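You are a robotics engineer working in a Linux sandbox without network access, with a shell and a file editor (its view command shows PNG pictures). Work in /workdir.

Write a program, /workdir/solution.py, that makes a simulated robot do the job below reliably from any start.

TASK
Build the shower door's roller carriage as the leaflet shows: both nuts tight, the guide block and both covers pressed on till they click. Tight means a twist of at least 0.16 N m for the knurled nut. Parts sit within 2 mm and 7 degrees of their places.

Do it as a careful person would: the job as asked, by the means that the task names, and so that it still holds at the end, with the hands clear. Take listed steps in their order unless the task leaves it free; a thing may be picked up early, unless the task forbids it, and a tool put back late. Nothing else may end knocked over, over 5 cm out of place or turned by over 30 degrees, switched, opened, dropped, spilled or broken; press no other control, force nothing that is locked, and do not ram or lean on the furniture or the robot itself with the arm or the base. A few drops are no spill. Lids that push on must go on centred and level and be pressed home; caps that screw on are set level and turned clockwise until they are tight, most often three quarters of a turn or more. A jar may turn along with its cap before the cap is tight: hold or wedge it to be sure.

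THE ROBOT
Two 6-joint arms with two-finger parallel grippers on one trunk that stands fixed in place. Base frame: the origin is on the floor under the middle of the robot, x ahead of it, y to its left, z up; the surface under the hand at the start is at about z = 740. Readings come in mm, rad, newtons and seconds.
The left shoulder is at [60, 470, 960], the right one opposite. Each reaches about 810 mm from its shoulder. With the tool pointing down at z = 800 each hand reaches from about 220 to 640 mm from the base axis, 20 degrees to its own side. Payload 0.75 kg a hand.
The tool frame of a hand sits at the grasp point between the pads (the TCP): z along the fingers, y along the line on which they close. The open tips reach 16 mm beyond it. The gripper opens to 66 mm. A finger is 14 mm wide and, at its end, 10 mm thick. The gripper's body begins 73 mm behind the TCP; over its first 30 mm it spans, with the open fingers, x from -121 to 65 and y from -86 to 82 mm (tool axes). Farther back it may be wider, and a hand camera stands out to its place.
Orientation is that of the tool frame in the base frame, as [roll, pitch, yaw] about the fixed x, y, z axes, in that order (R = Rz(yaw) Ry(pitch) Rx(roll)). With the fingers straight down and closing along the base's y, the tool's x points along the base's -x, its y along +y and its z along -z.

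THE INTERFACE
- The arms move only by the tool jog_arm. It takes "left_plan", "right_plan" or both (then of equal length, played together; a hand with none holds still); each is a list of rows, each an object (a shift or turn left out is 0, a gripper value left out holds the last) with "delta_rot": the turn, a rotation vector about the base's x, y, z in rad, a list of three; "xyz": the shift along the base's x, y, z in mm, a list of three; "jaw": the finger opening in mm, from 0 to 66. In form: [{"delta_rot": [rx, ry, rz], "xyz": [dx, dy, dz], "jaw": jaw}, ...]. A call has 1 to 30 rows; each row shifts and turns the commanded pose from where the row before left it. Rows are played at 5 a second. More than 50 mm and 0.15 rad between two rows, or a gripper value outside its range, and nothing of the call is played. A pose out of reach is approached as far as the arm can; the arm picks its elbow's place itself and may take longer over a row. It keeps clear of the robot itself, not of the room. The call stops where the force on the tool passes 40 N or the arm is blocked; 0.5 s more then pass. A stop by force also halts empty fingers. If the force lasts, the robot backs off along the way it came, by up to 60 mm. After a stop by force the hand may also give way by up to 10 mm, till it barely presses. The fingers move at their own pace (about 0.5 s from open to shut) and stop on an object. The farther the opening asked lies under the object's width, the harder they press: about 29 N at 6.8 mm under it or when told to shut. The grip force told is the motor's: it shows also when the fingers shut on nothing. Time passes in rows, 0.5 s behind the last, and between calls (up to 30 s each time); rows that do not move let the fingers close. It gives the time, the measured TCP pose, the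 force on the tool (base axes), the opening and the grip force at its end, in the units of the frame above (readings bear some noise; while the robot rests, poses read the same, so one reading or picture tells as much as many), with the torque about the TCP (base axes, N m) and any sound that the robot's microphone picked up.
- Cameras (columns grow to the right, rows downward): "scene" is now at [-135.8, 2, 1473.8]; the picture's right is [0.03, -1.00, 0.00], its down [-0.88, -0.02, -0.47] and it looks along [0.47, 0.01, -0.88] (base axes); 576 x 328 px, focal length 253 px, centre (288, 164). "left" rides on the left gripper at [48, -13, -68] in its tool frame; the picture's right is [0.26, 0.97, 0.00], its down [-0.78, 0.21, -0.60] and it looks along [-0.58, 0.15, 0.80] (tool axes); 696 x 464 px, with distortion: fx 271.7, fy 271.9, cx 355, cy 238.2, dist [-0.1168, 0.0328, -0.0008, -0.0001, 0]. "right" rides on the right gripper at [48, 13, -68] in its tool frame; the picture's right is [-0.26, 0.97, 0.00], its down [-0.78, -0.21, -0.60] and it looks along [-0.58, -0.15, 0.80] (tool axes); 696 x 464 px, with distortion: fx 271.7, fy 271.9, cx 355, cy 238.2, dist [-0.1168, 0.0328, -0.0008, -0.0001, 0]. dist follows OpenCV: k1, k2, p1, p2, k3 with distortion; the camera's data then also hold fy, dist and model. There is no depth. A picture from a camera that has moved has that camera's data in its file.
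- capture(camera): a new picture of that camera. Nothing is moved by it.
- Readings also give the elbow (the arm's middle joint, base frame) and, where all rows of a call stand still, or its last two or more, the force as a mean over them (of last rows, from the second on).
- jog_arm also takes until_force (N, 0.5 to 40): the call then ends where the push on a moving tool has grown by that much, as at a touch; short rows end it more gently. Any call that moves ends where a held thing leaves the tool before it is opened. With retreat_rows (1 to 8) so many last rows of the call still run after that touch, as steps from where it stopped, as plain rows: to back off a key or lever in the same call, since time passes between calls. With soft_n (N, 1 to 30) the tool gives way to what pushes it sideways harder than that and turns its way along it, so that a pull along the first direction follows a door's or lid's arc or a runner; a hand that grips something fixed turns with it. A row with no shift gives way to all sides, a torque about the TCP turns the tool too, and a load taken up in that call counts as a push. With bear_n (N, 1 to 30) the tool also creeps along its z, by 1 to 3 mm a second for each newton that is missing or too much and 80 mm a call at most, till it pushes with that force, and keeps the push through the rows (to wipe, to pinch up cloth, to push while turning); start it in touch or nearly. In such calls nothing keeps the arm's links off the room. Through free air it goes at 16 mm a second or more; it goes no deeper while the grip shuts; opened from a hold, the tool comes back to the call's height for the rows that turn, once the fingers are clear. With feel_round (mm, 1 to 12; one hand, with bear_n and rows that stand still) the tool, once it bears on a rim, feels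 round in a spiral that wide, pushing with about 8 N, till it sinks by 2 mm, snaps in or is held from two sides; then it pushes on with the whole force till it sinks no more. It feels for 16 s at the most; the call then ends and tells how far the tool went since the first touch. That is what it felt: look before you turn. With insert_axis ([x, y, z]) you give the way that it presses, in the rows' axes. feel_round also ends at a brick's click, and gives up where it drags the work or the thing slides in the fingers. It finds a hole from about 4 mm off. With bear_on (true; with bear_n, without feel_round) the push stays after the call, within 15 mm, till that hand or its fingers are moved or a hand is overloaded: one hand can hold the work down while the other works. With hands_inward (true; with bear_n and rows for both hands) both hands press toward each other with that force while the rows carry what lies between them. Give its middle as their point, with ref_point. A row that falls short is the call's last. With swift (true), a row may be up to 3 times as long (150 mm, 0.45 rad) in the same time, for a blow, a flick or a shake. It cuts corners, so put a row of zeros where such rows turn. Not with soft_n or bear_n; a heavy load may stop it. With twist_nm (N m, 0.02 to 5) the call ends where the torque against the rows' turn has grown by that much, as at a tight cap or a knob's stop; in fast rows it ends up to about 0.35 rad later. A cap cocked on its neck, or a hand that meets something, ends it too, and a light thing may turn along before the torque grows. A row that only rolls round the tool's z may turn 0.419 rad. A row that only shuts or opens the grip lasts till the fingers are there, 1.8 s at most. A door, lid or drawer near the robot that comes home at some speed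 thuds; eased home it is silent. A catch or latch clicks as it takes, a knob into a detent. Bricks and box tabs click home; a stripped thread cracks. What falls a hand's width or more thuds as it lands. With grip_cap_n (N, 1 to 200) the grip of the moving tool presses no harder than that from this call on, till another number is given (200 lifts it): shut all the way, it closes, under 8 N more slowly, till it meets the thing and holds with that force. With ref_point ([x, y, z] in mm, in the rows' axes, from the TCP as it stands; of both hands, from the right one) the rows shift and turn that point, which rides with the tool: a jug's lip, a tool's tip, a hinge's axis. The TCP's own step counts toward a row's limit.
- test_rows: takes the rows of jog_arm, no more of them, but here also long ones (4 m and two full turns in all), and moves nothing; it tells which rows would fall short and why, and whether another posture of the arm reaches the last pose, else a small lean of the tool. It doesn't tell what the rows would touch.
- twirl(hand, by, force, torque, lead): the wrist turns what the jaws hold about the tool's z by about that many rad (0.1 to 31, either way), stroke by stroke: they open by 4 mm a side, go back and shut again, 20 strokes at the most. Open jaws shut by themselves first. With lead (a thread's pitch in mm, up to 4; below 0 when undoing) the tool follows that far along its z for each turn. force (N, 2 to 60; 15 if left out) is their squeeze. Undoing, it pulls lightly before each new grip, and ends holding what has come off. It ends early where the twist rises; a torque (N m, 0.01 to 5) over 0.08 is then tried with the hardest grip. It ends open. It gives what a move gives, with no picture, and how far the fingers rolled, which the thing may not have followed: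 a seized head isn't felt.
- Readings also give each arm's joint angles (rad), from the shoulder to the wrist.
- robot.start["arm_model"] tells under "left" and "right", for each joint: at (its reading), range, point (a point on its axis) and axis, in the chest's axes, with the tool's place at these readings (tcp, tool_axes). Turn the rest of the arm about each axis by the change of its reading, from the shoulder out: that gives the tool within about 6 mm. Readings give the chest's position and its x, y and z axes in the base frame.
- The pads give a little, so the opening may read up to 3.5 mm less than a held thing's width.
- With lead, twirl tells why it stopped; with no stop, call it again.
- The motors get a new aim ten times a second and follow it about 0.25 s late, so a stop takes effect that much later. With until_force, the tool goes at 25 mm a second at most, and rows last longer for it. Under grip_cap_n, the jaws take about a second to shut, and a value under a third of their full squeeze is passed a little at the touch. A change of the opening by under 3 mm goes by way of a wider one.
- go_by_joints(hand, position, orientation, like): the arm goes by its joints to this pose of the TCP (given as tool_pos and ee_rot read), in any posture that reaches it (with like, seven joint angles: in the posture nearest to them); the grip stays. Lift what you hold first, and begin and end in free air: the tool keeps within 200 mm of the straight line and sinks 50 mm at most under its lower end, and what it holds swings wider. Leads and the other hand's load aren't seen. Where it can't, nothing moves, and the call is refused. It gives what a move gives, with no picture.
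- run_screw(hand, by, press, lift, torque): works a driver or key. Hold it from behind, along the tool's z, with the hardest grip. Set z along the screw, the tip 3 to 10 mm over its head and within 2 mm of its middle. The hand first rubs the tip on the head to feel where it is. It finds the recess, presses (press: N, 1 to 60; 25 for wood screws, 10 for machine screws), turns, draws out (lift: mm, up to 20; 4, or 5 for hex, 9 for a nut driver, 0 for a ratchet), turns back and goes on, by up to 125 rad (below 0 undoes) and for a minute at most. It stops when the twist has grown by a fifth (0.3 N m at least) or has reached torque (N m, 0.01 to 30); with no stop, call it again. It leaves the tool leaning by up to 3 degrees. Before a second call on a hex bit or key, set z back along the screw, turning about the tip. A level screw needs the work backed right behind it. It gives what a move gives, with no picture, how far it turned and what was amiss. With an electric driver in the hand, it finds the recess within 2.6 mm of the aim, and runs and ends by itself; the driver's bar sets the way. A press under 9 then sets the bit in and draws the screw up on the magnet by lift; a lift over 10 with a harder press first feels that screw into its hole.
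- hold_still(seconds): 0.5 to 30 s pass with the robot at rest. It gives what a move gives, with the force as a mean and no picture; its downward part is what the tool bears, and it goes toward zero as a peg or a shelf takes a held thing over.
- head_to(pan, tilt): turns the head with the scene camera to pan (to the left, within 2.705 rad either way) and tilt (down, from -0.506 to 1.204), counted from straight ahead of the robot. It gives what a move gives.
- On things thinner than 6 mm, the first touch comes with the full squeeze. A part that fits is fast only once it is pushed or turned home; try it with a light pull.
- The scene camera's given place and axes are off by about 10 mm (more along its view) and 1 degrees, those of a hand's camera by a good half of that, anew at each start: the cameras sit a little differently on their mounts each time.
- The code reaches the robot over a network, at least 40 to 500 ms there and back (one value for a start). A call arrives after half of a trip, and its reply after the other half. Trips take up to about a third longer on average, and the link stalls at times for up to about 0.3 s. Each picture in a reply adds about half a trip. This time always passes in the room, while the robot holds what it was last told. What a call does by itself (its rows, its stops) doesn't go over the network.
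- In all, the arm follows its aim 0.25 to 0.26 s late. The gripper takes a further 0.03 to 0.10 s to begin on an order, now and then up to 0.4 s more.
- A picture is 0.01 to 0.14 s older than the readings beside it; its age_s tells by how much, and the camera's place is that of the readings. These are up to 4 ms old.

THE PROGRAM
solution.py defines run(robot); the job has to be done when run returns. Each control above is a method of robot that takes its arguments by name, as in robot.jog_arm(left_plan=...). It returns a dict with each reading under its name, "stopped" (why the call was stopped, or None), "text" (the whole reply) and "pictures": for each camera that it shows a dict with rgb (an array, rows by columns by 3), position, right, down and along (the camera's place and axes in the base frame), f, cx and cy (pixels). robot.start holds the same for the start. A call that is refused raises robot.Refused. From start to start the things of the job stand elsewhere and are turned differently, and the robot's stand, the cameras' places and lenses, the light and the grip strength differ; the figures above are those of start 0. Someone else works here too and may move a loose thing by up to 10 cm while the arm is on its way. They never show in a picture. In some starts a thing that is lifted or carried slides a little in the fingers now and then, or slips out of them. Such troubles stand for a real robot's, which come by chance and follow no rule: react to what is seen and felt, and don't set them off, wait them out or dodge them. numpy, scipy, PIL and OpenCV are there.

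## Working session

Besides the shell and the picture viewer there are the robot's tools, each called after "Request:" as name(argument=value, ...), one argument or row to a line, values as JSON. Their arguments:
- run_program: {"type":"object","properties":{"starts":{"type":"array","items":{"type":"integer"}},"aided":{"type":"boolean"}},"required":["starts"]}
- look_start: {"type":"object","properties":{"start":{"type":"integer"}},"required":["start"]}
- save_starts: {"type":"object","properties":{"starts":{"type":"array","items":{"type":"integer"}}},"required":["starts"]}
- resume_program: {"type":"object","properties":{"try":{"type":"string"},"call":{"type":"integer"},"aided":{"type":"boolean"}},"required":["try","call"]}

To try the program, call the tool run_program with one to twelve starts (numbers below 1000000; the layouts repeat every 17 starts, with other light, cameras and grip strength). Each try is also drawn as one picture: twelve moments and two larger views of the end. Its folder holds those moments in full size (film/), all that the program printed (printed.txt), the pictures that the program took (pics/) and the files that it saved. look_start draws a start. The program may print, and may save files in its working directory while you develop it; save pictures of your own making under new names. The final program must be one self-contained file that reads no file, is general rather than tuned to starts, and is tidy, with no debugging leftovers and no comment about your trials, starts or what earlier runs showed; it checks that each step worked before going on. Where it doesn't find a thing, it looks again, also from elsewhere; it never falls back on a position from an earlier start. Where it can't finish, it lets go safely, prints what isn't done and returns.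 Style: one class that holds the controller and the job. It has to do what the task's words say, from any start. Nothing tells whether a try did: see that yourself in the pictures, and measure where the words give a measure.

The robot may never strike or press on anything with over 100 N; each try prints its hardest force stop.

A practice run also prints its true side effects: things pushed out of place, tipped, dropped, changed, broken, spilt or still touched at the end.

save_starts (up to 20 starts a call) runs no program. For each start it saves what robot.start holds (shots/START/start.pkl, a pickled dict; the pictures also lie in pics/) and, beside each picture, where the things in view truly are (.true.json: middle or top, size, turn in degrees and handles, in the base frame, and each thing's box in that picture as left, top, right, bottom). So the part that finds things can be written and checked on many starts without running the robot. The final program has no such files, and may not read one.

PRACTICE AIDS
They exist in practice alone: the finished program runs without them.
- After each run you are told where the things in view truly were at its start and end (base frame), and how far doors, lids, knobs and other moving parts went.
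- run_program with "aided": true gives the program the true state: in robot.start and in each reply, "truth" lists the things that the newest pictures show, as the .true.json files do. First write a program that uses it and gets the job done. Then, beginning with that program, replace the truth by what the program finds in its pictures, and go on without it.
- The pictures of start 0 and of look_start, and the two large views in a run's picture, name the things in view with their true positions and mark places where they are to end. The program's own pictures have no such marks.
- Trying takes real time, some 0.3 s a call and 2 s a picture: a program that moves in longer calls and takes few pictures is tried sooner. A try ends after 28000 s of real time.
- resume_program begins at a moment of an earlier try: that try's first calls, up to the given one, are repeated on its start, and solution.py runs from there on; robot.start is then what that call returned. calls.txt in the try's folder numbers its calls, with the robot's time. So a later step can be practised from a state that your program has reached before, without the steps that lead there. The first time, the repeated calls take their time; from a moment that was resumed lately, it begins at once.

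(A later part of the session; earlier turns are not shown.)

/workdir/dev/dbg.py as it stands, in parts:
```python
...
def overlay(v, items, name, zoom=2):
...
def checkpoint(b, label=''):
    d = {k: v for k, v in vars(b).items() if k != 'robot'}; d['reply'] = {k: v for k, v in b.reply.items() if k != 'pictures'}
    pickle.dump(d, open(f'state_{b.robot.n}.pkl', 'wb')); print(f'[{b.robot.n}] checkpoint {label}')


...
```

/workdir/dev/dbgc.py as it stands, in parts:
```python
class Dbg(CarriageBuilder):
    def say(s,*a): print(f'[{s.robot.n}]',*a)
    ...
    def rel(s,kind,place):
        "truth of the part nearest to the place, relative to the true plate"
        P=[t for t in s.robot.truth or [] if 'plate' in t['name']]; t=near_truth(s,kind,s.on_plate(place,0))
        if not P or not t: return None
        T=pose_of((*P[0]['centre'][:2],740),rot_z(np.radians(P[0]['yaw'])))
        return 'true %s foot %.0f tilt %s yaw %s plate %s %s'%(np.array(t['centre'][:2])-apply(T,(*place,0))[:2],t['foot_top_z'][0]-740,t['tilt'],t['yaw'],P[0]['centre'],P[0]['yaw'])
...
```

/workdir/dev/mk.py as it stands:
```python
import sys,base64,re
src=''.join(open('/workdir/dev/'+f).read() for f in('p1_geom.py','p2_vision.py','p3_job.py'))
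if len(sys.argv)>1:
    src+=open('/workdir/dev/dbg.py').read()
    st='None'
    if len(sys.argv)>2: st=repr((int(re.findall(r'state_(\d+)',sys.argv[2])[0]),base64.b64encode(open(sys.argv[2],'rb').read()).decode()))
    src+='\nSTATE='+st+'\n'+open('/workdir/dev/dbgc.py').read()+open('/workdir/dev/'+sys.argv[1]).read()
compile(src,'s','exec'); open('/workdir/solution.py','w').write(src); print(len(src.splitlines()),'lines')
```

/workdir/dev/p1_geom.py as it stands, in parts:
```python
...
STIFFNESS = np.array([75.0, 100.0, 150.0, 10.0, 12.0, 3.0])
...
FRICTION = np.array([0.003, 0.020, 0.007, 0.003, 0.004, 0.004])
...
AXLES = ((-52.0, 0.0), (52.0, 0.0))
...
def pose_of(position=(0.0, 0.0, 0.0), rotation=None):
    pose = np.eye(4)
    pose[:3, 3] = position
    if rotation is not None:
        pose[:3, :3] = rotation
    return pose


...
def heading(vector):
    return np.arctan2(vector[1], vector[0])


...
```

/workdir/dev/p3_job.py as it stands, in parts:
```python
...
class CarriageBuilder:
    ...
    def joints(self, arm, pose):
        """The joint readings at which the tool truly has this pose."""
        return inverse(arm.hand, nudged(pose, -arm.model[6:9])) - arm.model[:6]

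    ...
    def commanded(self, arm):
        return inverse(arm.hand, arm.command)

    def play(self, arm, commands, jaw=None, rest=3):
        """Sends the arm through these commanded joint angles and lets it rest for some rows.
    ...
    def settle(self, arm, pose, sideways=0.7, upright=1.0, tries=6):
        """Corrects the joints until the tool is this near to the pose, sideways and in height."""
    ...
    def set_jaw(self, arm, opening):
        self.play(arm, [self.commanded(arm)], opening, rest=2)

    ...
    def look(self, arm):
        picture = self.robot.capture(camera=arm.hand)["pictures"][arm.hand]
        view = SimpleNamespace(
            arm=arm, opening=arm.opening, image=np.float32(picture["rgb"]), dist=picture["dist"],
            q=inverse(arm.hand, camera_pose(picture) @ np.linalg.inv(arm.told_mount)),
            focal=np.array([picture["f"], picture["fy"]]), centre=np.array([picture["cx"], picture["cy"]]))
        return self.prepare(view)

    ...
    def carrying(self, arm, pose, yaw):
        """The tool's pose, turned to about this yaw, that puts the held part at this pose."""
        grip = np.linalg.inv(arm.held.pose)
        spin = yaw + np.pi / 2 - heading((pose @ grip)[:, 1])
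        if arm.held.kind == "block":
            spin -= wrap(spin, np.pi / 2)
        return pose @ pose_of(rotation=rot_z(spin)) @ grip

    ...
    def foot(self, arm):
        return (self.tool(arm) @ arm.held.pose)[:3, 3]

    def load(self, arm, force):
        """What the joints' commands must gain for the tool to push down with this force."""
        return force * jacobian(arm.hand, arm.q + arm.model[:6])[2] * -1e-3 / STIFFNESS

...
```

View /workdir/start0/pics/000_scene.png

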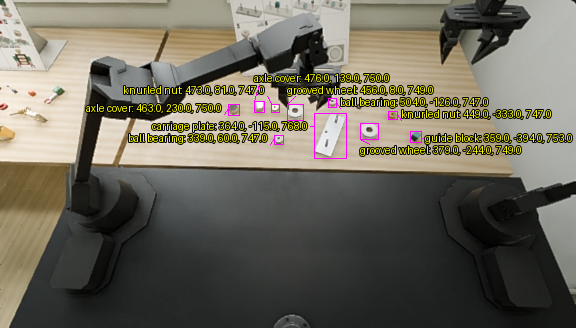

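```bash
cd /workdir/dev; cat > e9.py <<'EOF'
def main(b):
    arm=b.arms[1]; kind,place='nut',AXLES[1]; b.place=place
    target,_=b.T; b.mouth=target[:3,3]
    def report(tag): b.say(tag,'q6 %.2f lag %.3f'%(arm.q[5],b.commanded(arm)[5]-arm.q[5]),b.foot(arm)-b.mouth,b.reply['right_contact_force'],b.reply['right_moment'],arm.opening,b.rel(kind,place))
    def cmd(foot,q6,force):
        nut=pose_of(foot); yaw=heading(b.tool(arm)[:,0])-(q6-arm.q[5])
        tool=b.carrying(arm,nut,yaw+np.pi)
        q=b.joints(arm,tool); q[5]=q6
        lead=np.clip(b.load(arm,1.)*STIFFNESS/.1,-1,1)*FRICTION*(force>0)
        return q+arm.sag+lead+b.load(arm,force)
    for stroke in range(4):
        f=b.foot(arm)
        b.play(arm,[arm.q+arm.sag]); report('relax')
        b.set_jaw(arm,40); report('open')
        u=b.commanded(arm)
        b.play(arm,[np.r_[u[:5],a] for a in np.linspace(u[5],-2.4,40)]); report('back')
        tool=b.carrying(arm,pose_of(f),heading(b.tool(arm)[:,0])+np.pi)
        b.settle(arm,tool,.9,.8,3)
        b.set_jaw(arm,17); report('shut')
        b.play(arm,[cmd(f,arm.q[5],F) for F in (0,1,2,3,4)]); report('press')
        checkpoint(b,'stroke')
        while arm.q[5]<2.3:
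            z=b.foot(arm)[2]-target[2,3]
            step=min(2.4-arm.q[5],1.2 if z>38 else .3 if z>35.5 else .1)
            u6=b.commanded(arm)[5]; n=int(step/.1)+1
            b.play(arm,[cmd(np.r_[f[:2],b.foot(arm)[2]-a],u6+a,4) for a in np.linspace(0,step,n+1)[1:]]); report('turn')
            if b.commanded(arm)[5]-arm.q[5]>.11: checkpoint(b,'tight'); overlay(b.look(arm),[],'tight'); return
            if abs(b.robot.truth[0]['yaw']-159)>20: return
EOF
python3 mk.py e9.py ../runs/017_start0/state_217.pkl; tail -3 ../runs/017_start0/calls.txt
```

```text
1313 lines
216 345.3 s jog_arm
217 347.7 s jog_arm
218 347.8 s capture
```

Request:
resume_program(
  try="017_start0",
  call=217,
  aided=true,
)

```text
start 0: the program ran to its end; ended at 502 s after 66 calls; force stops 0; side effects: dc nut1 is still touched; picture: runs/018_start0/film.png
truly, at the start (base frame, mm): carriage plate middle [364.0, -115.0, 768.0], turned 159.0 degrees; spacer ring middle [535.0, -78.0, 745.0], turned 0.0 degrees; ball bearing middle [339.0, 60.0, 747.0], turned 34.0 degrees; grooved wheel middle [456.0, 8.0, 749.0], turned 159.0 degrees; spacer ring middle [489.0, -223.0, 745.0], turned 118.0 degrees; ball bearing middle [504.0, -126.0, 747.0], turned -66.0 degrees; grooved wheel middle [379.0, -244.0, 749.0], turned 125.0 degrees; knurled nut middle [473.0, 81.0, 747.0], turned -146.0 degrees; axle cover middle [463.0, 230.0, 750.0], turned -49.0 degrees; knurled nut middle [449.0, -333.0, 747.0], turned -120.0 degrees; axle cover middle [476.0, 139.0, 750.0], turned 166.0 degrees; guide block middle [359.0, -394.0, 753.0], turned -46.0 degrees
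truly, at the end (base frame, mm): carriage plate middle [362.0, -120.0, 768.0], turned 162.0 degrees; ball bearing middle [312.0, -105.0, 767.0], turned 167.0 degrees; grooved wheel middle [456.0, 8.0, 749.0], turned 159.0 degrees; ball bearing middle [504.0, -126.0, 747.0], turned -66.0 degrees; grooved wheel middle [312.0, -105.0, 768.0], turned 118.0 degrees; knurled nut middle [473.0, 81.0, 747.0], turned -146.0 degrees; axle cover middle [463.0, 230.0, 750.0], turned -49.0 degrees; knurled nut middle [312.0, -105.0, 785.0], turned 131.0 degrees; axle cover middle [476.0, 139.0, 750.0], turned 166.0 degrees; guide block middle [367.0, -105.0, 763.0], turned -18.0 degrees
rue [-0.55 -1.07] foot 39 tilt 0 yaw -82.0 plate [362.0, -120.0, 768.0] 162.0
[270] turn q6 0.01 lag 0.008 [-1.33 -5.26 36.31] [-1.0, -3.0, 13.7] [0.13, -0.05, 0.0] 26.5 true [-0.55 -1.07] foot 39 tilt 0 yaw -99.0 plate [362.0, -120.0, 768.0] 162.0
[271] turn q6 0.30 lag 0.013 [-1.29 -5.78 35.92] [-1.8, -2.5, 10.5] [0.23, -0.32, 0.1] 26.3 true [-0.55 -0.07] foot 38 tilt 0 yaw -115.0 plate [362.0, -121.0, 768.0] 162.0
[272] turn q6 0.61 lag 0.008 [-0.88 -6.23 35.76] [-2.6, -4.5, 13.8] [0.21, -0.21, 0.08] 26.3 true [-0.55 -0.07] foot 38 tilt 0 yaw -132.0 plate [362.0, -121.0, 768.0] 162.0
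[273] turn q6 0.92 lag 0.004 [-0.98 -6.6  35.6 ] [-5.1, -8.0, 14.6] [0.21, -0.18, 0.07] 26.3 true [-0.55 -0.07] foot 38 tilt 0 yaw -149.0 plate [362.0, -121.0, 768.0] 162.0
[274] turn q6 1.21 lag 0.013 [-1.26 -7.03 35.63] [0.3, -1.1, 17.4] [-0.21, 0.04, 0.13] 26.3 true [-0.55 -1.07] foot 38 tilt 0 yaw -166.0 plate [362.0, -120.0, 768.0] 162.0
[275] turn q6 1.51 lag 0.010 [-1.5  -7.33 35.45] [0.1, -2.7, 17.2] [-0.16, 0.04, 0.11] 26.3 true [-0.55 -1.07] foot 38 tilt 0 yaw 177.0 plate [362.0, -120.0, 768.0] 162.0
[276] turn q6 1.62 lag 0.006 [-1.68 -7.29 35.16] [-3.0, -6.4, 16.1] [0.27, -0.03, -0.02] 26.3 true [-0.55 -1.07] foot 38 tilt 0 yaw 171.0 plate [362.0, -120.0, 768.0] 162.0
[277] turn q6 1.72 lag 0.012 [-1.8  -7.38 35.07] [-1.6, -4.5, 17.3] [-0.05, -0.11, 0.12] 26.3 true [-0.55 -1.07] foot 38 tilt 0 yaw 165.0 plate [362.0, -120.0, 768.0] 162.0
[278] turn q6 1.83 lag 0.003 [-1.96 -7.28 34.96] [1.5, 0.5, 19.2] [-0.37, 0.27, 0.04] 26.3 true [-0.55 -1.07] foot 38 tilt 0 yaw 159.0 plate [362.0, -120.0, 768.0] 162.0
[279] turn q6 1.93 lag 0.005 [-2.03 -7.4  34.87] [-5.6, -9.4, 17.6] [0.3, -0.05, -0.02] 26.3 true [-0.55 -1.07] foot 38 tilt 0 yaw 153.0 plate [362.0, -120.0, 768.0] 162.0
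[280] turn q6 2.02 lag 0.012 [-2.13 -7.3  34.67] [0.5, -0.6, 20.5] [-0.35, 0.3, 0.01] 26.3 true [-0.55 -1.07] foot 38 tilt 0 yaw 148.0 plate [362.0, -120.0, 768.0] 162.0
[281] turn q6 2.13 lag 0.008 [-2.2  -7.34 34.77] [-0.9, -1.7, 20.0] [-0.24, 0.19, 0.06] 26.3 true [-0.55 -1.07] foot 38 tilt 0 yaw 142.0 plate [362.0, -120.0, 768.0] 162.0
[282] turn q6 2.23 lag 0.005 [-2.25 -7.29 34.78] [-1.6, -1.9, 20.4] [-0.21, 0.16, 0.08] 26.3 true [-0.55 -1.07] foot 38 tilt 0 yaw 136.0 plate [362.0, -120.0, 768.0] 162.0
[283] turn q6 2.33 lag 0.011 [-2.39 -7.21 34.67] [-1.3, -2.6, 19.3] [-0.22, 0.06, 0.09] 26.3 true [-0.55 -1.07] foot 38 tilt 0 yaw 131.0 plate [362.0, -120.0, 768.0] 162.0
calls 283 cpu 1
```

```bash
cd /workdir; cat runs/018_start0/printed.txt | cut -c1-200
```

```text
[218] relax q6 2.38 lag 0.006 [-1.27 -0.33 47.65] [-1.3, -0.7, -1.1] [0.12, -0.17, 0.02] 26.9 true [-0.14 -0.79] foot 49 tilt 1 yaw 139.0 plate [363.0, -116.0, 768.0] 160.0
[219] open q6 2.38 lag 0.007 [-1.27 -0.27 47.73] [-2.0, -0.8, 0.0] [0.13, -0.2, 0.04] 39.8 true [-0.14 -0.79] foot 42 tilt 0 yaw 139.0 plate [363.0, -116.0, 768.0] 160.0
[221] back q6 -2.40 lag -0.003 [-0.4  -0.87 47.13] [2.7, 5.0, -0.6] [-0.07, 0.1, -0.03] 39.8 true [-0.14 -0.79] foot 42 tilt 0 yaw 139.0 plate [363.0, -116.0, 768.0] 160.0
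[223] settle True 2 [2.13 2.06 2.  ] -> [ 0.15  0.26 -0.45 -0.08 -0.05  0.06]
[224] shut q6 -2.38 lag -0.006 [-3.33 -1.58 45.06] [8.3, 11.8, 0.7] [-0.26, 0.22, 0.0] 26.4 true [-1.14 -1.79] foot 42 tilt 1 yaw 136.0 plate [363.0, -117.0, 768.0] 160.0
[225] press q6 -2.38 lag 0.003 [-3.11 -1.22 44.42] [-0.5, 2.4, 12.3] [0.14, -0.19, 0.05] 26.4 true [-0.14 -0.79] foot 42 tilt 0 yaw 135.0 plate [363.0, -117.0, 768.0] 160.0
[225] checkpoint stroke
[226] turn q6 -1.18 lag 0.002 [-2.33  0.16 43.93] [1.4, 3.7, 12.6] [-0.01, 0.07, 0.0] 26.4 true [ 0.17 -0.93] foot 42 tilt 0 yaw 66.0 plate [362.0, -117.0, 768.0] 161.0
[227] turn q6 0.02 lag -0.000 [ 0.06 -1.01 43.52] [-0.7, -1.0, 11.5] [0.21, -0.35, 0.09] 26.4 true [ 0.17 -0.93] foot 41 tilt 0 yaw -2.0 plate [362.0, -118.0, 768.0] 161.0
[228] turn q6 1.22 lag 0.010 [ 0.47 -4.03 43.05] [-0.8, -5.2, 14.2] [0.21, -0.29, 0.1] 26.4 true [ 0.17 -0.93] foot 41 tilt 0 yaw -71.0 plate [362.0, -118.0, 768.0] 161.0
[229] turn q6 2.40 lag 0.013 [-1.95 -5.01 42.18] [2.7, 2.5, 18.2] [-0.37, 0.18, 0.09] 26.4 true [ 0.17 -0.93] foot 41 tilt 0 yaw -140.0 plate [362.0, -118.0, 768.0] 161.0
[230] relax q6 2.40 lag 0.001 [-1.85 -4.98 42.58] [-1.7, -2.8, 0.2] [0.02, -0.09, 0.01] 26.3 true [ 0.17 -0.93] foot 41 tilt 0 yaw -140.0 plate [362.0, -118.0, 768.0] 161.0
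[231] open q6 2.40 lag 0.001 [-1.85 -4.78 42.88] [-1.4, -2.1, -0.3] [-0.09, -0.03, 0.0] 40.4 true [ 0.17 -0.93] foot 41 tilt 0 yaw -140.0 plate [362.0, -118.0, 768.0] 161.0
[233] back q6 -2.40 lag -0.004 [ 1.05 -3.69 43.72] [-0.1, -1.7, 0.1] [0.03, -0.04, -0.02] 40.4 true [ 0.17 -0.93] foot 41 tilt 0 yaw -140.0 plate [362.0, -118.0, 768.0] 161.0
[235] settle True 2 [2.9  1.48 1.54] -> [-0.6  -0.24 -0.8   0.04  0.14  0.42]
[236] shut q6 -2.41 lag 0.007 [-3.54 -4.62 41.66] [6.4, 11.8, 0.0] [-0.31, 0.19, 0.0] 26.2 true [-0.83 -1.93] foot 41 tilt 0 yaw -139.0 plate [362.0, -119.0, 768.0] 161.0
[237] press q6 -2.41 lag 0.002 [-3.53 -4.52 41.16] [-2.8, -2.5, 13.0] [0.13, -0.04, -0.02] 26.2 true [-0.83 -1.93] foot 41 tilt 0 yaw -139.0 plate [362.0, -119.0, 768.0] 161.0
[237] checkpoint stroke
[238] turn q6 -1.21 lag 0.006 [-2.14 -3.64 40.61] [1.0, 3.0, 16.8] [-0.33, 0.31, -0.02] 26.2 true [-0.83 -1.93] foot 41 tilt 0 yaw 154.0 plate [362.0, -119.0, 768.0] 161.0
[239] turn q6 -0.01 lag 0.008 [-0.93 -4.04 39.99] [4.2, 3.9, 16.1] [-0.28, 0.2, 0.07] 26.2 true [-0.55 -1.07] foot 40 tilt 0 yaw 86.0 plate [362.0, -119.0, 768.0] 162.0
[240] turn q6 1.18 lag 0.012 [-1.37 -5.52 39.89] [-4.0, -6.2, 14.2] [0.33, -0.11, 0.0] 26.2 true [-0.55 -1.07] foot 40 tilt 0 yaw 17.0 plate [362.0, -119.0, 768.0] 162.0
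[241] turn q6 2.38 lag 0.021 [-2.47 -5.92 39.17] [-0.7, -1.8, 18.4] [-0.19, 0.01, 0.12] 26.2 true [-0.83 -1.93] foot 40 tilt 0 yaw -51.0 plate [362.0, -119.0, 768.0] 161.0
[242] relax q6 2.38 lag 0.002 [-2.47 -6.11 39.57] [0.5, 2.8, 1.0] [-0.07, -0.17, 0.02] 26.2 true [-0.83 -1.93] foot 40 tilt 0 yaw -51.0 plate [362.0, -119.0, 768.0] 161.0
[243] open q6 2.37 lag 0.006 [-1.82 -6.46 39.76] [0.7, 2.5, -2.0] [-0.09, -0.05, 0.03] 40.3 true [-0.83 -1.93] foot 40 tilt 0 yaw -51.0 plate [362.0, -119.0, 768.0] 161.0
[245] back q6 -2.40 lag -0.005 [-0.04 -5.04 41.13] [-2.8, -2.4, -1.2] [0.24, -0.2, 0.02] 40.3 true [-0.83 -1.93] foot 40 tilt 0 yaw -51.0 plate [362.0, -119.0, 768.0] 161.0
[247] settle True 2 [2.46 1.03 1.97] -> [ 0.89 -0.03  0.29  0.16  0.02 -0.09]
[248] shut q6 -2.40 lag -0.003 [-2.3  -5.18 39.65] [7.2, 10.2, 0.2] [-0.34, 0.17, -0.12] 26.5 true [-0.55 -1.07] foot 40 tilt 0 yaw -51.0 plate [362.0, -120.0, 768.0] 162.0
[249] press q6 -2.40 lag 0.002 [-2.52 -5.03 39.04] [1.5, 3.1, 15.8] [-0.31, 0.25, -0.09] 26.5 true [-0.55 -1.07] foot 40 tilt 0 yaw -50.0 plate [362.0, -120.0, 768.0] 162.0
[249] checkpoint stroke
[250] turn q6 -1.20 lag 0.011 [-1.83 -5.21 38.91] [-0.4, -1.9, 15.4] [-0.05, 0.05, 0.02] 26.4 true [-0.55 -1.07] foot 40 tilt 0 yaw -118.0 plate [362.0, -120.0, 768.0] 162.0
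[251] turn q6 0.00 lag 0.004 [-1.73 -5.95 38.51] [-1.0, -3.6, 15.0] [0.09, -0.02, 0.02] 26.4 true [-0.55 -1.07] foot 39 tilt 0 yaw 174.0 plate [362.0, -120.0, 768.0] 162.0
[252] turn q6 1.20 lag 0.007 [-2.16 -6.3  38.  ] [-4.6, -7.6, 16.0] [0.19, -0.18, 0.12] 26.4 true [-0.55 -1.07] foot 39 tilt 0 yaw 105.0 plate [362.0, -120.0, 768.0] 162.0
[253] turn q6 2.40 lag 0.007 [-2.63 -5.82 37.65] [-4.0, -5.1, 15.5] [0.2, -0.17, 0.07] 26.4 true [-0.55 -1.07] foot 39 tilt 0 yaw 37.0 plate [362.0, -120.0, 768.0] 162.0
[254] relax q6 2.40 lag 0.003 [-2.59 -5.86 38.04] [-1.9, -0.2, -0.1] [0.0, -0.25, 0.02] 26.4 true [-0.55 -1.07] foot 39 tilt 0 yaw 36.0 plate [362.0, -120.0, 768.0] 162.0
[255] open q6 2.40 lag 0.004 [-2.29 -5.86 38.14] [-0.4, 0.3, -1.8] [-0.08, 0.04, 0.03] 40.3 true [-0.55 -1.07] foot 39 tilt 0 yaw 36.0 plate [362.0, -120.0, 768.0] 162.0
[257] back q6 -2.40 lag -0.002 [ 0.46 -4.73 39.51] [2.5, 3.3, 1.4] [-0.29, 0.13, 0.01] 40.3 true [-0.55 -1.07] foot 39 tilt 0 yaw 36.0 plate [362.0, -120.0, 768.0] 162.0
[260] settle False 3 [3.04 1.22 1.86] -> [-1.03 -0.12 -0.25  0.01  0.24  0.07]
[261] shut q6 -2.40 lag -0.002 [-3.92 -5.77 37.57] [5.7, 11.1, -0.1] [-0.34, 0.18, -0.02] 26.6 true [-0.55 -1.07] foot 39 tilt 0 yaw 37.0 plate [362.0, -120.0, 768.0] 162.0
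[262] press q6 -2.41 lag 0.005 [-3.88 -5.58 37.08] [-3.9, -3.1, 14.6] [0.15, -0.09, -0.02] 26.6 true [-0.55 -1.07] foot 39 tilt 0 yaw 37.0 plate [362.0, -120.0, 768.0] 162.0
[262] checkpoint stroke
[263] turn q6 -2.10 lag 0.001 [-3.76 -5.3  36.98] [-0.1, 1.8, 13.8] [-0.15, 0.23, -0.03] 26.6 true [-0.55 -1.07] foot 39 tilt 0 yaw 20.0 plate [362.0, -120.0, 768.0] 162.0
[264] turn q6 -1.79 lag -0.003 [-3.54 -4.92 36.86] [-0.9, 0.3, 13.7] [-0.13, 0.1, 0.0] 26.5 true [-0.55 -1.07] foot 39 tilt 0 yaw 3.0 plate [362.0, -120.0, 768.0] 162.0
[265] turn q6 -1.50 lag 0.007 [-3.2  -4.69 36.75] [-3.5, -2.4, 12.1] [0.11, -0.16, 0.12] 26.5 true [-0.55 -1.07] foot 39 tilt 0 yaw -14.0 plate [362.0, -120.0, 768.0] 162.0
[266] turn q6 -1.20 lag 0.009 [-2.59 -4.61 36.63] [0.4, -0.2, 13.4] [-0.05, 0.04, 0.05] 26.5 true [-0.55 -1.07] foot 39 tilt 0 yaw -31.0 plate [362.0, -120.0, 768.0] 162.0
[267] turn q6 -0.90 lag 0.010 [-2.17 -4.58 36.51] [-1.4, 0.1, 13.4] [-0.06, 0.01, 0.06] 26.5 true [-0.55 -1.07] foot 39 tilt 0 yaw -48.0 plate [362.0, -120.0, 768.0] 162.0
[268] turn q6 -0.60 lag 0.010 [-1.78 -4.8  36.4 ] [-1.3, 0.2, 13.4] [-0.02, 0.01, 0.08] 26.5 true [-0.55 -1.07] foot 39 tilt 0 yaw -65.0 plate [362.0, -120.0, 768.0] 162.0
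[269] turn q6 -0.30 lag 0.012 [-1.42 -5.04 36.29] [0.6, 1.9, 13.2] [-0.13, 0.17, 0.03] 26.5 true [-0.55 -1.07] foot 39 tilt 0 yaw -82.0 plate [362.0, -120.0, 768.0] 162.0
[270] turn q6 0.01 lag 0.008 [-1.33 -5.26 36.31] [-1.0, -3.0, 13.7] [0.13, -0.05, 0.0] 26.5 true [-0.55 -1.07] foot 39 tilt 0 yaw -99.0 plate [362.0, -120.0, 768.0] 162.0
[271] turn q6 0.30 lag 0.013 [-1.29 -5.78 35.92] [-1.8, -2.5, 10.5] [0.23, -0.32, 0.1] 26.3 true [-0.55 -0.07] foot 38 tilt 0 yaw -115.0 plate [362.0, -121.0, 768.0] 162.0
[272] turn q6 0.61 lag 0.008 [-0.88 -6.23 35.76] [-2.6, -4.5, 13.8] [0.21, -0.21, 0.08] 26.3 true [-0.55 -0.07] foot 38 tilt 0 yaw -132.0 plate [362.0, -121.0, 768.0] 162.0
[273] turn q6 0.92 lag 0.004 [-0.98 -6.6  35.6 ] [-5.1, -8.0, 14.6] [0.21, -0.18, 0.07] 26.3 true [-0.55 -0.07] foot 38 tilt 0 yaw -149.0 plate [362.0, -121.0, 768.0] 162.0
[274] turn q6 1.21 lag 0.013 [-1.26 -7.03 35.63] [0.3, -1.1, 17.4] [-0.21, 0.04, 0.13] 26.3 true [-0.55 -1.07] foot 38 tilt 0 yaw -166.0 plate [362.0, -120.0, 768.0] 162.0
[275] turn q6 1.51 lag 0.010 [-1.5  -7.33 35.45] [0.1, -2.7, 17.2] [-0.16, 0.04, 0.11] 26.3 true [-0.55 -1.07] foot 38 tilt 0 yaw 177.0 plate [362.0, -120.0, 768.0] 162.0
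[276] turn q6 1.62 lag 0.006 [-1.68 -7.29 35.16] [-3.0, -6.4, 16.1] [0.27, -0.03, -0.02] 26.3 true [-0.55 -1.07] foot 38 tilt 0 yaw 171.0 plate [362.0, -120.0, 768.0] 162.0
[277] turn q6 1.72 lag 0.012 [-1.8  -7.38 35.07] [-1.6, -4.5, 17.3] [-0.05, -0.11, 0.12] 26.3 true [-0.55 -1.07] foot 38 tilt 0 yaw 165.0 plate [362.0, -120.0, 768.0] 162.0
[278] turn q6 1.83 lag 0.003 [-1.96 -7.28 34.96] [1.5, 0.5, 19.2] [-0.37, 0.27, 0.04] 26.3 true [-0.55 -1.07] foot 38 tilt 0 yaw 159.0 plate [362.0, -120.0, 768.0] 162.0
[279] turn q6 1.93 lag 0.005 [-2.03 -7.4  34.87] [-5.6, -9.4, 17.6] [0.3, -0.05, -0.02] 26.3 true [-0.55 -1.07] foot 38 tilt 0 yaw 153.0 plate [362.0, -120.0, 768.0] 162.0
[280] turn q6 2.02 lag 0.012 [-2.13 -7.3  34.67] [0.5, -0.6, 20.5] [-0.35, 0.3, 0.01] 26.3 true [-0.55 -1.07] foot 38 tilt 0 yaw 148.0 plate [362.0, -120.0, 768.0] 162.0
[281] turn q6 2.13 lag 0.008 [-2.2  -7.34 34.77] [-0.9, -1.7, 20.0] [-0.24, 0.19, 0.06] 26.3 true [-0.55 -1.07] foot 38 tilt 0 yaw 142.0 plate [362.0, -120.0, 768.0] 162.0
[282] turn q6 2.23 lag 0.005 [-2.25 -7.29 34.78] [-1.6, -1.9, 20.4] [-0.21, 0.16, 0.08] 26.3 true [-0.55 -1.07] foot 38 tilt 0 yaw 136.0 plate [362.0, -120.0, 768.0] 162.0
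[283] turn q6 2.33 lag 0.011 [-2.39 -7.21 34.67] [-1.3, -2.6, 19.3] [-0.22, 0.06, 0.09] 26.3 true [-0.55 -1.07] foot 38 tilt 0 yaw 131.0 plate [362.0, -120.0, 768.0] 162.0
calls 283 cpu 1
```

```bash
cd /workdir/dev; cat > e9.py <<'EOF'
def main(b):
    arm=b.arms[1]; kind,place='nut',AXLES[1]; b.place=place
    target,_=b.T; b.mouth=target[:3,3]
    def report(tag): b.say(tag,'q6 %.2f lag %.3f'%(arm.q[5],b.commanded(arm)[5]-arm.q[5]),b.foot(arm)-b.mouth,b.reply['right_contact_force'],b.reply['right_moment'][2],arm.opening,b.rel(kind,place))
    def cmd(foot,q6,force):
        nut=pose_of(foot); yaw=heading(b.tool(arm)[:,0])-(q6-arm.q[5])
        tool=b.carrying(arm,nut,yaw+np.pi)
        q=b.joints(arm,tool); q[5]=q6
        lead=np.clip(b.load(arm,1.)*STIFFNESS/.1,-1,1)*FRICTION*(force>0)
        return q+arm.sag+lead+b.load(arm,force)
    f=b.mouth+(-2.2,-5.5,36.)
    for stroke in range(7):
        if stroke:
            b.play(arm,[arm.q+arm.sag])
            b.set_jaw(arm,40)
            u=b.commanded(arm)
            b.play(arm,[np.r_[u[:5],a] for a in np.linspace(u[5],-2.4,40)])
            tool=b.carrying(arm,pose_of(f),heading(b.tool(arm)[:,0])+np.pi)
            b.settle(arm,tool,1.5,1.,3)
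            b.set_jaw(arm,17); report('shut')
            b.play(arm,[cmd(f,arm.q[5],F) for F in (0,1,2)]); report('press')
            checkpoint(b,'stroke')
        while arm.q[5]<2.3:
            step=1.2 if stroke==0 else .15
            u6=b.commanded(arm)[5]; n=int(step/.1)+1
            b.play(arm,[cmd(f,u6+a,2) for a in np.linspace(0,step,n+1)[1:]]); 
            lag=b.commanded(arm)[5]-arm.q[5]
            if lag>.025 or b.robot.n%8==0: report('turn')
            if lag>.11: checkpoint(b,'tight'); overlay(b.look(arm),[],'tight'); return
            if abs(b.robot.truth[0]['yaw']-159)>20: return
EOF
python3 mk.py e9.py ../runs/018_start0/state_262.pkl
```

```text
1315 lines
```

Request:
resume_program(
  try="018_start0",
  call=262,
  aided=true,
)

```text
start 0: the program ran to its end; ended at 889 s after 243 calls; force stops 0; side effects: none; picture: runs/019_start0/film.png
truly, at the start (base frame, mm): carriage plate middle [364.0, -115.0, 768.0], turned 159.0 degrees; spacer ring middle [535.0, -78.0, 745.0], turned 0.0 degrees; ball bearing middle [339.0, 60.0, 747.0], turned 34.0 degrees; grooved wheel middle [456.0, 8.0, 749.0], turned 159.0 degrees; spacer ring middle [489.0, -223.0, 745.0], turned 118.0 degrees; ball bearing middle [504.0, -126.0, 747.0], turned -66.0 degrees; grooved wheel middle [379.0, -244.0, 749.0], turned 125.0 degrees; knurled nut middle [473.0, 81.0, 747.0], turned -146.0 degrees; axle cover middle [463.0, 230.0, 750.0], turned -49.0 degrees; knurled nut middle [449.0, -333.0, 747.0], turned -120.0 degrees; axle cover middle [476.0, 139.0, 750.0], turned 166.0 degrees; guide block middle [359.0, -394.0, 753.0], turned -46.0 degrees
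truly, at the end (base frame, mm): carriage plate middle [393.0, -109.0, 768.0], turned 150.0 degrees; grooved wheel middle [456.0, 8.0, 749.0], turned 159.0 degrees; ball bearing middle [504.0, -126.0, 747.0], turned -66.0 degrees; grooved wheel middle [348.0, -83.0, 768.0], turned 95.0 degrees; knurled nut middle [473.0, 81.0, 747.0], turned -146.0 degrees; axle cover middle [463.0, 230.0, 750.0], turned -49.0 degrees; knurled nut middle [347.0, -84.0, 781.0], turned 129.0 degrees; axle cover middle [476.0, 139.0, 750.0], turned 166.0 degrees; guide block middle [401.0, -95.0, 763.0], turned -30.0 degrees
7] foot 34 tilt 0 yaw 141.0 plate [362.0, -121.0, 768.0] 162.0
[452] turn q6 0.60 lag 0.040 [-4.56 -8.57 30.9 ] [-3.2, -3.5, 3.9] 0.3 26.4 true [-0.55 -1.07] foot 34 tilt 0 yaw 141.0 plate [362.0, -121.0, 768.0] 162.0
[453] turn q6 0.75 lag 0.042 [-5.44 -8.58 30.43] [-5.2, -4.6, 4.2] 0.35 27.1 true [-0.55 -1.07] foot 34 tilt 0 yaw 141.0 plate [362.0, -121.0, 768.0] 162.0
[455] turn q6 1.07 lag 0.026 [-6.19 -7.8  30.67] [-7.9, -7.2, 3.0] 0.14 26.9 true [-0.55 -1.07] foot 34 tilt 0 yaw 141.0 plate [362.0, -121.0, 768.0] 162.0
[456] turn q6 1.20 lag 0.044 [-6.9  -6.77 30.66] [-2.7, 1.0, 7.6] 0.43 26.6 true [-0.55 -1.07] foot 34 tilt 0 yaw 141.0 plate [362.0, -121.0, 768.0] 162.0
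[457] turn q6 1.36 lag 0.044 [-8.7  -5.56 30.56] [-5.3, -1.0, 4.7] 0.37 26.9 true [-0.55 -1.07] foot 34 tilt 0 yaw 141.0 plate [362.0, -121.0, 768.0] 162.0
[458] turn q6 1.52 lag 0.029 [-9.66 -4.2  30.53] [-7.0, -0.4, 4.5] 0.17 26.3 true [ 0.45 -1.07] foot 34 tilt 0 yaw 141.0 plate [362.0, -122.0, 768.0] 162.0
[459] turn q6 1.68 lag 0.027 [-10.04  -3.13  30.51] [-3.3, 4.2, 3.3] 0.26 25.9 true [-0.55 -0.07] foot 34 tilt 0 yaw 141.0 plate [363.0, -124.0, 768.0] 162.0
[461] STOPPED stopped in row 5 (right hand): the held thing left the tool; the commanded pose is now the measured one
[464] turn q6 2.28 lag 0.009 [-8.55 -2.96 29.5 ] [-3.6, 2.6, 2.1] 0.03 17.0 true [-0.77 -1.46] foot 34 tilt 0 yaw 144.0 plate [365.0, -132.0, 768.0] 165.0
[472] settle False 3 [-4.47  2.94 -5.53] -> [-0.26  0.06  1.26  0.11  0.02 -0.39]
[473] shut q6 -2.40 lag 0.001 [-3.71 -5.68 37.39] [6.8, 10.4, -4.8] 0.02 16.8 true [-0.97 -1.  ] foot 34 tilt 0 yaw 129.0 plate [393.0, -109.0, 768.0] 150.0
[474] press q6 -2.40 lag -0.002 [-3.97 -8.1  30.1 ] [-0.4, 0.5, 3.2] 0.01 16.8 true [-0.97 -1.  ] foot 34 tilt 0 yaw 129.0 plate [393.0, -109.0, 768.0] 150.0
[474] checkpoint stroke
[480] turn q6 -1.49 lag 0.002 [ -4.34 -10.58  27.56] [1.5, 2.4, 2.3] -0.03 16.8 true [-0.97 -1.  ] foot 34 tilt 0 yaw 129.0 plate [393.0, -109.0, 768.0] 150.0
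[488] turn q6 -0.28 lag 0.007 [ -5.08 -11.99  26.08] [-2.0, -3.5, 2.1] -0.01 16.8 true [-0.97 -1.  ] foot 34 tilt 0 yaw 129.0 plate [393.0, -109.0, 768.0] 150.0
[496] turn q6 0.94 lag 0.006 [ -5.65 -12.03  26.35] [1.0, -0.4, 2.1] 0.0 16.8 true [-0.97 -1.  ] foot 34 tilt 0 yaw 129.0 plate [393.0, -109.0, 768.0] 150.0
[504] turn q6 2.15 lag 0.004 [ -5.78 -11.66  26.17] [0.4, 0.1, 2.2] -0.01 16.8 true [-0.97 -1.  ] foot 34 tilt 0 yaw 129.0 plate [393.0, -109.0, 768.0] 150.0
calls 505 cpu 3
```

```bash
cd /workdir; cat runs/019_start0/printed.txt | cut -c1-200
```

```text
[264] turn q6 -0.01 lag 0.008 [-2.75 -7.31 36.02] [-4.8, -7.9, 7.9] 0.01 26.6 true [-0.27 -0.2 ] foot 39 tilt 0 yaw -99.0 plate [361.0, -121.0, 768.0] 163.0
[272] settle True 2 [ 2.05 -0.08  0.85] -> [ 0.35  0.35 -0.78  0.32 -0.18 -0.03]
[273] shut q6 -2.39 lag 0.001 [-1.74 -6.08 35.23] [8.7, 8.1, -0.2] -0.03 26.7 true [-0.55 -1.07] foot 38 tilt 0 yaw 126.0 plate [361.0, -121.0, 768.0] 162.0
[274] press q6 -2.39 lag 0.005 [-1.94 -6.47 34.95] [-3.2, -4.7, 7.1] 0.01 26.7 true [-0.55 -1.07] foot 38 tilt 0 yaw 126.0 plate [361.0, -121.0, 768.0] 162.0
[274] checkpoint stroke
[280] turn q6 -1.48 lag 0.003 [-1.8  -7.67 34.61] [-1.3, -5.2, 12.1] -0.02 26.6 true [-0.55 -1.07] foot 38 tilt 0 yaw 75.0 plate [361.0, -121.0, 768.0] 162.0
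[288] turn q6 -0.27 lag 0.013 [-3.38 -8.46 33.87] [-1.5, -3.5, 12.8] 0.11 26.5 true [-0.55 -1.07] foot 38 tilt 0 yaw 8.0 plate [361.0, -121.0, 768.0] 162.0
[296] turn q6 0.95 lag 0.007 [-4.5  -7.25 33.82] [-7.1, -7.6, 9.1] 0.09 26.5 true [-0.55 -2.07] foot 37 tilt 0 yaw -61.0 plate [361.0, -120.0, 768.0] 162.0
[304] turn q6 2.17 lag 0.004 [-3.97 -5.96 33.13] [-2.6, -1.6, 7.5] 0.04 26.5 true [-0.55 -2.07] foot 37 tilt 0 yaw -131.0 plate [361.0, -120.0, 768.0] 162.0
[311] settle True 2 [ 1.47  1.72 -1.14] -> [ 0.31  0.46 -0.41  0.07  0.25  0.02]
[312] shut q6 -2.41 lag 0.005 [-1.73 -5.63 35.58] [6.2, 9.8, -0.3] 0.0 26.2 true [-0.55 -1.07] foot 37 tilt 0 yaw -138.0 plate [361.0, -120.0, 768.0] 162.0
[313] press q6 -2.40 lag -0.000 [-1.73 -5.63 35.28] [-2.0, -4.2, 7.8] -0.03 26.2 true [-0.55 -1.07] foot 37 tilt 0 yaw -138.0 plate [361.0, -120.0, 768.0] 162.0
[313] checkpoint stroke
[320] turn q6 -1.34 lag 0.006 [-1.38 -7.02 34.89] [-0.6, -2.0, 12.3] 0.05 26.2 true [ 0.45 -1.07] foot 37 tilt 0 yaw 162.0 plate [361.0, -120.0, 768.0] 162.0
[328] turn q6 -0.12 lag -0.001 [-2.87 -7.82 34.65] [-0.9, -0.5, 11.7] 0.04 26.2 true [ 0.45 -1.07] foot 37 tilt 0 yaw 92.0 plate [361.0, -120.0, 768.0] 162.0
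[336] turn q6 1.09 lag 0.007 [-3.9  -6.45 34.28] [-6.0, -7.5, 8.8] 0.01 26.2 true [-0.55 -1.07] foot 36 tilt 0 yaw 23.0 plate [362.0, -120.0, 768.0] 162.0
[344] turn q6 2.30 lag 0.011 [-3.16 -5.03 34.07] [0.0, 3.5, 11.3] 0.01 26.2 true [-0.55 -1.07] foot 36 tilt 0 yaw -47.0 plate [362.0, -120.0, 768.0] 162.0
[351] settle True 2 [ 2.89  2.37 -0.46] -> [ 1.03  0.05  0.08  0.02  0.1  -0.13]
[352] shut q6 -2.40 lag 0.008 [-1.41 -5.39 36.16] [7.5, 10.6, 1.7] -0.11 27.1 true [-0.55 -1.07] foot 36 tilt 0 yaw -55.0 plate [362.0, -120.0, 768.0] 162.0
[353] press q6 -2.40 lag 0.002 [-1.41 -5.49 35.76] [1.9, 3.8, 9.4] -0.05 27.1 true [-0.55 -1.07] foot 36 tilt 0 yaw -55.0 plate [362.0, -120.0, 768.0] 162.0
[353] checkpoint stroke
[360] turn q6 -1.34 lag 0.013 [-1.13 -6.78 35.36] [-1.6, -2.5, 10.8] 0.13 26.9 true [-0.55 -1.07] foot 36 tilt 0 yaw -115.0 plate [362.0, -120.0, 768.0] 162.0
[368] turn q6 -0.12 lag 0.006 [-2.42 -7.75 35.13] [-2.1, -2.3, 12.0] 0.0 26.9 true [-0.55 -1.07] foot 36 tilt 0 yaw 176.0 plate [362.0, -120.0, 768.0] 162.0
[376] turn q6 1.09 lag 0.011 [-3.49 -6.53 34.75] [-6.8, -7.4, 6.8] -0.03 26.8 true [-0.55 -1.07] foot 35 tilt 0 yaw 107.0 plate [362.0, -120.0, 768.0] 162.0
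[384] turn q6 2.31 lag 0.005 [-2.98 -5.12 34.45] [-0.6, 2.4, 8.1] -0.01 26.8 true [-0.55 -1.07] foot 35 tilt 0 yaw 38.0 plate [362.0, -120.0, 768.0] 162.0
[390] settle True 2 [3.78 1.7  1.2 ] -> [-0.34  0.35 -0.91 -0.03  0.1   0.12]
[391] shut q6 -2.40 lag -0.003 [-2.53 -5.46 35.18] [7.2, 10.9, 0.4] 0.01 26.3 true [-0.55 -1.07] foot 35 tilt 0 yaw 39.0 plate [362.0, -120.0, 768.0] 162.0
[392] press q6 -2.39 lag -0.006 [-2.42 -5.57 34.78] [-3.1, -1.9, 7.9] 0.0 26.3 true [-0.55 -1.07] foot 35 tilt 0 yaw 39.0 plate [362.0, -120.0, 768.0] 162.0
[392] checkpoint stroke
[400] turn q6 -1.19 lag 0.011 [-1.73 -6.08 34.47] [-3.3, -2.5, 6.0] 0.08 26.3 true [-0.55 -1.07] foot 35 tilt 0 yaw -29.0 plate [362.0, -120.0, 768.0] 162.0
[408] turn q6 0.02 lag 0.018 [-1.94 -6.88 34.09] [-0.9, -0.7, 7.2] 0.11 26.3 true [-0.55 -1.07] foot 35 tilt 0 yaw -97.0 plate [362.0, -120.0, 768.0] 162.0
[416] turn q6 1.25 lag 0.005 [-2.63 -6.87 33.76] [-6.1, -8.4, 7.6] 0.0 26.3 true [-0.55 -1.07] foot 35 tilt 0 yaw -167.0 plate [362.0, -120.0, 768.0] 162.0
[421] turn q6 1.99 lag 0.026 [-2.66 -6.71 33.37] [0.4, 1.1, 7.3] 0.23 26.2 true [-0.55 -1.07] foot 34 tilt 0 yaw 152.0 plate [362.0, -120.0, 768.0] 162.0
[422] turn q6 2.14 lag 0.030 [-2.81 -6.69 33.16] [3.3, 5.4, 10.0] 0.28 26.3 true [-0.55 -1.07] foot 34 tilt 0 yaw 145.0 plate [362.0, -120.0, 768.0] 162.0
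[423] turn q6 2.28 lag 0.033 [-2.87 -6.79 32.96] [-0.4, 0.6, 7.4] 0.35 26.7 true [-0.55 -1.07] foot 34 tilt 0 yaw 141.0 plate [362.0, -120.0, 768.0] 162.0
[424] turn q6 2.45 lag 0.018 [-2.86 -7.11 32.8 ] [0.3, 1.4, 8.6] 0.22 26.8 true [-0.55 -1.07] foot 34 tilt 0 yaw 141.0 plate [362.0, -120.0, 768.0] 162.0
[430] settle True 2 [ 3.99 -1.12 -1.36] -> [ 0.65 -0.16  0.3  -0.14  0.08 -0.21]
[431] shut q6 -2.40 lag 0.002 [-1.81 -5.57 36.24] [8.0, 10.7, 1.2] -0.01 26.8 true [-0.55 -1.07] foot 34 tilt 0 yaw 141.0 plate [362.0, -120.0, 768.0] 162.0
[432] press q6 -2.41 lag 0.008 [-2.05 -6.29 35.95] [3.1, 5.3, 12.3] -0.01 26.8 true [-0.55 -1.07] foot 34 tilt 0 yaw 141.0 plate [362.0, -121.0, 768.0] 162.0
[432] checkpoint stroke
[435] turn q6 -1.98 lag 0.035 [-2.98 -6.39 34.29] [0.0, 1.0, 9.3] 0.42 26.4 true [-0.55 -1.07] foot 34 tilt 0 yaw 141.0 plate [362.0, -121.0, 768.0] 162.0
[436] turn q6 -1.83 lag 0.034 [-3.51 -6.41 33.99] [-3.1, -0.6, 6.4] 0.37 27.1 true [-0.55 -1.07] foot 34 tilt 0 yaw 141.0 plate [362.0, -121.0, 768.0] 162.0
[438] turn q6 -1.52 lag 0.030 [-3.29 -6.21 33.49] [-2.0, 0.3, 6.5] 0.29 26.4 true [-0.55 -1.07] foot 34 tilt 0 yaw 141.0 plate [362.0, -121.0, 768.0] 162.0
[439] turn q6 -1.37 lag 0.034 [-2.45 -6.73 33.4 ] [-0.5, -0.1, 5.5] 0.51 26.6 true [-0.55 -1.07] foot 34 tilt 0 yaw 141.0 plate [362.0, -121.0, 768.0] 162.0
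[440] turn q6 -1.21 lag 0.023 [-2.17 -6.94 33.19] [-2.4, -2.0, 5.7] 0.34 27.0 true [-0.55 -1.07] foot 34 tilt 0 yaw 141.0 plate [362.0, -121.0, 768.0] 162.0
[442] turn q6 -0.92 lag 0.038 [-1.96 -7.79 32.31] [-2.1, -2.6, 5.6] 0.35 26.5 true [-0.55 -1.07] foot 34 tilt 0 yaw 141.0 plate [362.0, -121.0, 768.0] 162.0
[443] turn q6 -0.76 lag 0.032 [-2.12 -8.51 32.15] [-1.5, -1.9, 5.7] 0.28 27.1 true [-0.55 -1.07] foot 34 tilt 0 yaw 141.0 plate [362.0, -121.0, 768.0] 162.0
[444] turn q6 -0.60 lag 0.026 [-2.36 -8.78 31.96] [0.0, -1.5, 6.5] 0.27 27.0 true [-0.55 -1.07] foot 34 tilt 0 yaw 141.0 plate [362.0, -121.0, 768.0] 162.0
[445] turn q6 -0.45 lag 0.028 [-2.49 -9.12 31.67] [0.2, -0.2, 8.8] 0.29 26.3 true [-0.55 -1.07] foot 34 tilt 0 yaw 141.0 plate [362.0, -121.0, 768.0] 162.0
[446] turn q6 -0.30 lag 0.029 [-2.67 -9.42 31.69] [-4.3, -6.1, 3.4] 0.31 26.7 true [-0.55 -1.07] foot 34 tilt 0 yaw 141.0 plate [362.0, -121.0, 768.0] 162.0
[447] turn q6 -0.14 lag 0.025 [-2.92 -9.37 31.5 ] [0.3, 1.3, 6.7] 0.24 26.9 true [-0.55 -1.07] foot 34 tilt 0 yaw 141.0 plate [362.0, -121.0, 768.0] 162.0
[448] turn q6 0.02 lag 0.015 [-3.23 -9.42 31.41] [-1.7, -1.7, 7.3] 0.16 26.6 true [-0.55 -1.07] foot 34 tilt 0 yaw 141.0 plate [362.0, -121.0, 768.0] 162.0
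[449] turn q6 0.14 lag 0.041 [-3.52 -9.31 31.3 ] [1.0, 0.9, 6.5] 0.39 26.9 true [-0.55 -1.07] foot 34 tilt 0 yaw 141.0 plate [362.0, -121.0, 768.0] 162.0
[450] turn q6 0.30 lag 0.032 [-3.79 -8.88 31.11] [-1.4, -1.8, 6.7] 0.33 26.8 true [-0.55 -1.07] foot 34 tilt 0 yaw 141.0 plate [362.0, -121.0, 768.0] 162.0
[452] turn q6 0.60 lag 0.040 [-4.56 -8.57 30.9 ] [-3.2, -3.5, 3.9] 0.3 26.4 true [-0.55 -1.07] foot 34 tilt 0 yaw 141.0 plate [362.0, -121.0, 768.0] 162.0
[453] turn q6 0.75 lag 0.042 [-5.44 -8.58 30.43] [-5.2, -4.6, 4.2] 0.35 27.1 true [-0.55 -1.07] foot 34 tilt 0 yaw 141.0 plate [362.0, -121.0, 768.0] 162.0
[455] turn q6 1.07 lag 0.026 [-6.19 -7.8  30.67] [-7.9, -7.2, 3.0] 0.14 26.9 true [-0.55 -1.07] foot 34 tilt 0 yaw 141.0 plate [362.0, -121.0, 768.0] 162.0
[456] turn q6 1.20 lag 0.044 [-6.9  -6.77 30.66] [-2.7, 1.0, 7.6] 0.43 26.6 true [-0.55 -1.07] foot 34 tilt 0 yaw 141.0 plate [362.0, -121.0, 768.0] 162.0
[457] turn q6 1.36 lag 0.044 [-8.7  -5.56 30.56] [-5.3, -1.0, 4.7] 0.37 26.9 true [-0.55 -1.07] foot 34 tilt 0 yaw 141.0 plate [362.0, -121.0, 768.0] 162.0
[458] turn q6 1.52 lag 0.029 [-9.66 -4.2  30.53] [-7.0, -0.4, 4.5] 0.17 26.3 true [ 0.45 -1.07] foot 34 tilt 0 yaw 141.0 plate [362.0, -122.0, 768.0] 162.0
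[459] turn q6 1.68 lag 0.027 [-10.04  -3.13  30.51] [-3.3, 4.2, 3.3] 0.26 25.9 true [-0.55 -0.07] foot 34 tilt 0 yaw 141.0 plate [363.0, -124.0, 768.0] 162.0
[461] STOPPED stopped in row 5 (right hand): the held thing left the tool; the commanded pose is now the measured one
[464] turn q6 2.28 lag 0.009 [-8.55 -2.96 29.5 ] [-3.6, 2.6, 2.1] 0.03 17.0 true [-0.77 -1.46] foot 34 tilt 0 yaw 144.0 plate [365.0, -132.0, 768.0] 165.0
[472] settle False 3 [-4.47  2.94 -5.53] -> [-0.26  0.06  1.26  0.11  0.02 -0.39]
[473] shut q6 -2.40 lag 0.001 [-3.71 -5.68 37.39] [6.8, 10.4, -4.8] 0.02 16.8 true [-0.97 -1.  ] foot 34 tilt 0 yaw 129.0 plate [393.0, -109.0, 768.0] 150.0
[474] press q6 -2.40 lag -0.002 [-3.97 -8.1  30.1 ] [-0.4, 0.5, 3.2] 0.01 16.8 true [-0.97 -1.  ] foot 34 tilt 0 yaw 129.0 plate [393.0, -109.0, 768.0] 150.0
[474] checkpoint stroke
[480] turn q6 -1.49 lag 0.002 [ -4.34 -10.58  27.56] [1.5, 2.4, 2.3] -0.03 16.8 true [-0.97 -1.  ] foot 34 tilt 0 yaw 129.0 plate [393.0, -109.0, 768.0] 150.0
[488] turn q6 -0.28 lag 0.007 [ -5.08 -11.99  26.08] [-2.0, -3.5, 2.1] -0.01 16.8 true [-0.97 -1.  ] foot 34 tilt 0 yaw 129.0 plate [393.0, -109.0, 768.0] 150.0
[496] turn q6 0.94 lag 0.006 [ -5.65 -12.03  26.35] [1.0, -0.4, 2.1] 0.0 16.8 true [-0.97 -1.  ] foot 34 tilt 0 yaw 129.0 plate [393.0, -109.0, 768.0] 150.0
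[504] turn q6 2.15 lag 0.004 [ -5.78 -11.66  26.17] [0.4, 0.1, 2.2] -0.01 16.8 true [-0.97 -1.  ] foot 34 tilt 0 yaw 129.0 plate [393.0, -109.0, 768.0] 150.0
calls 505 cpu 3
```

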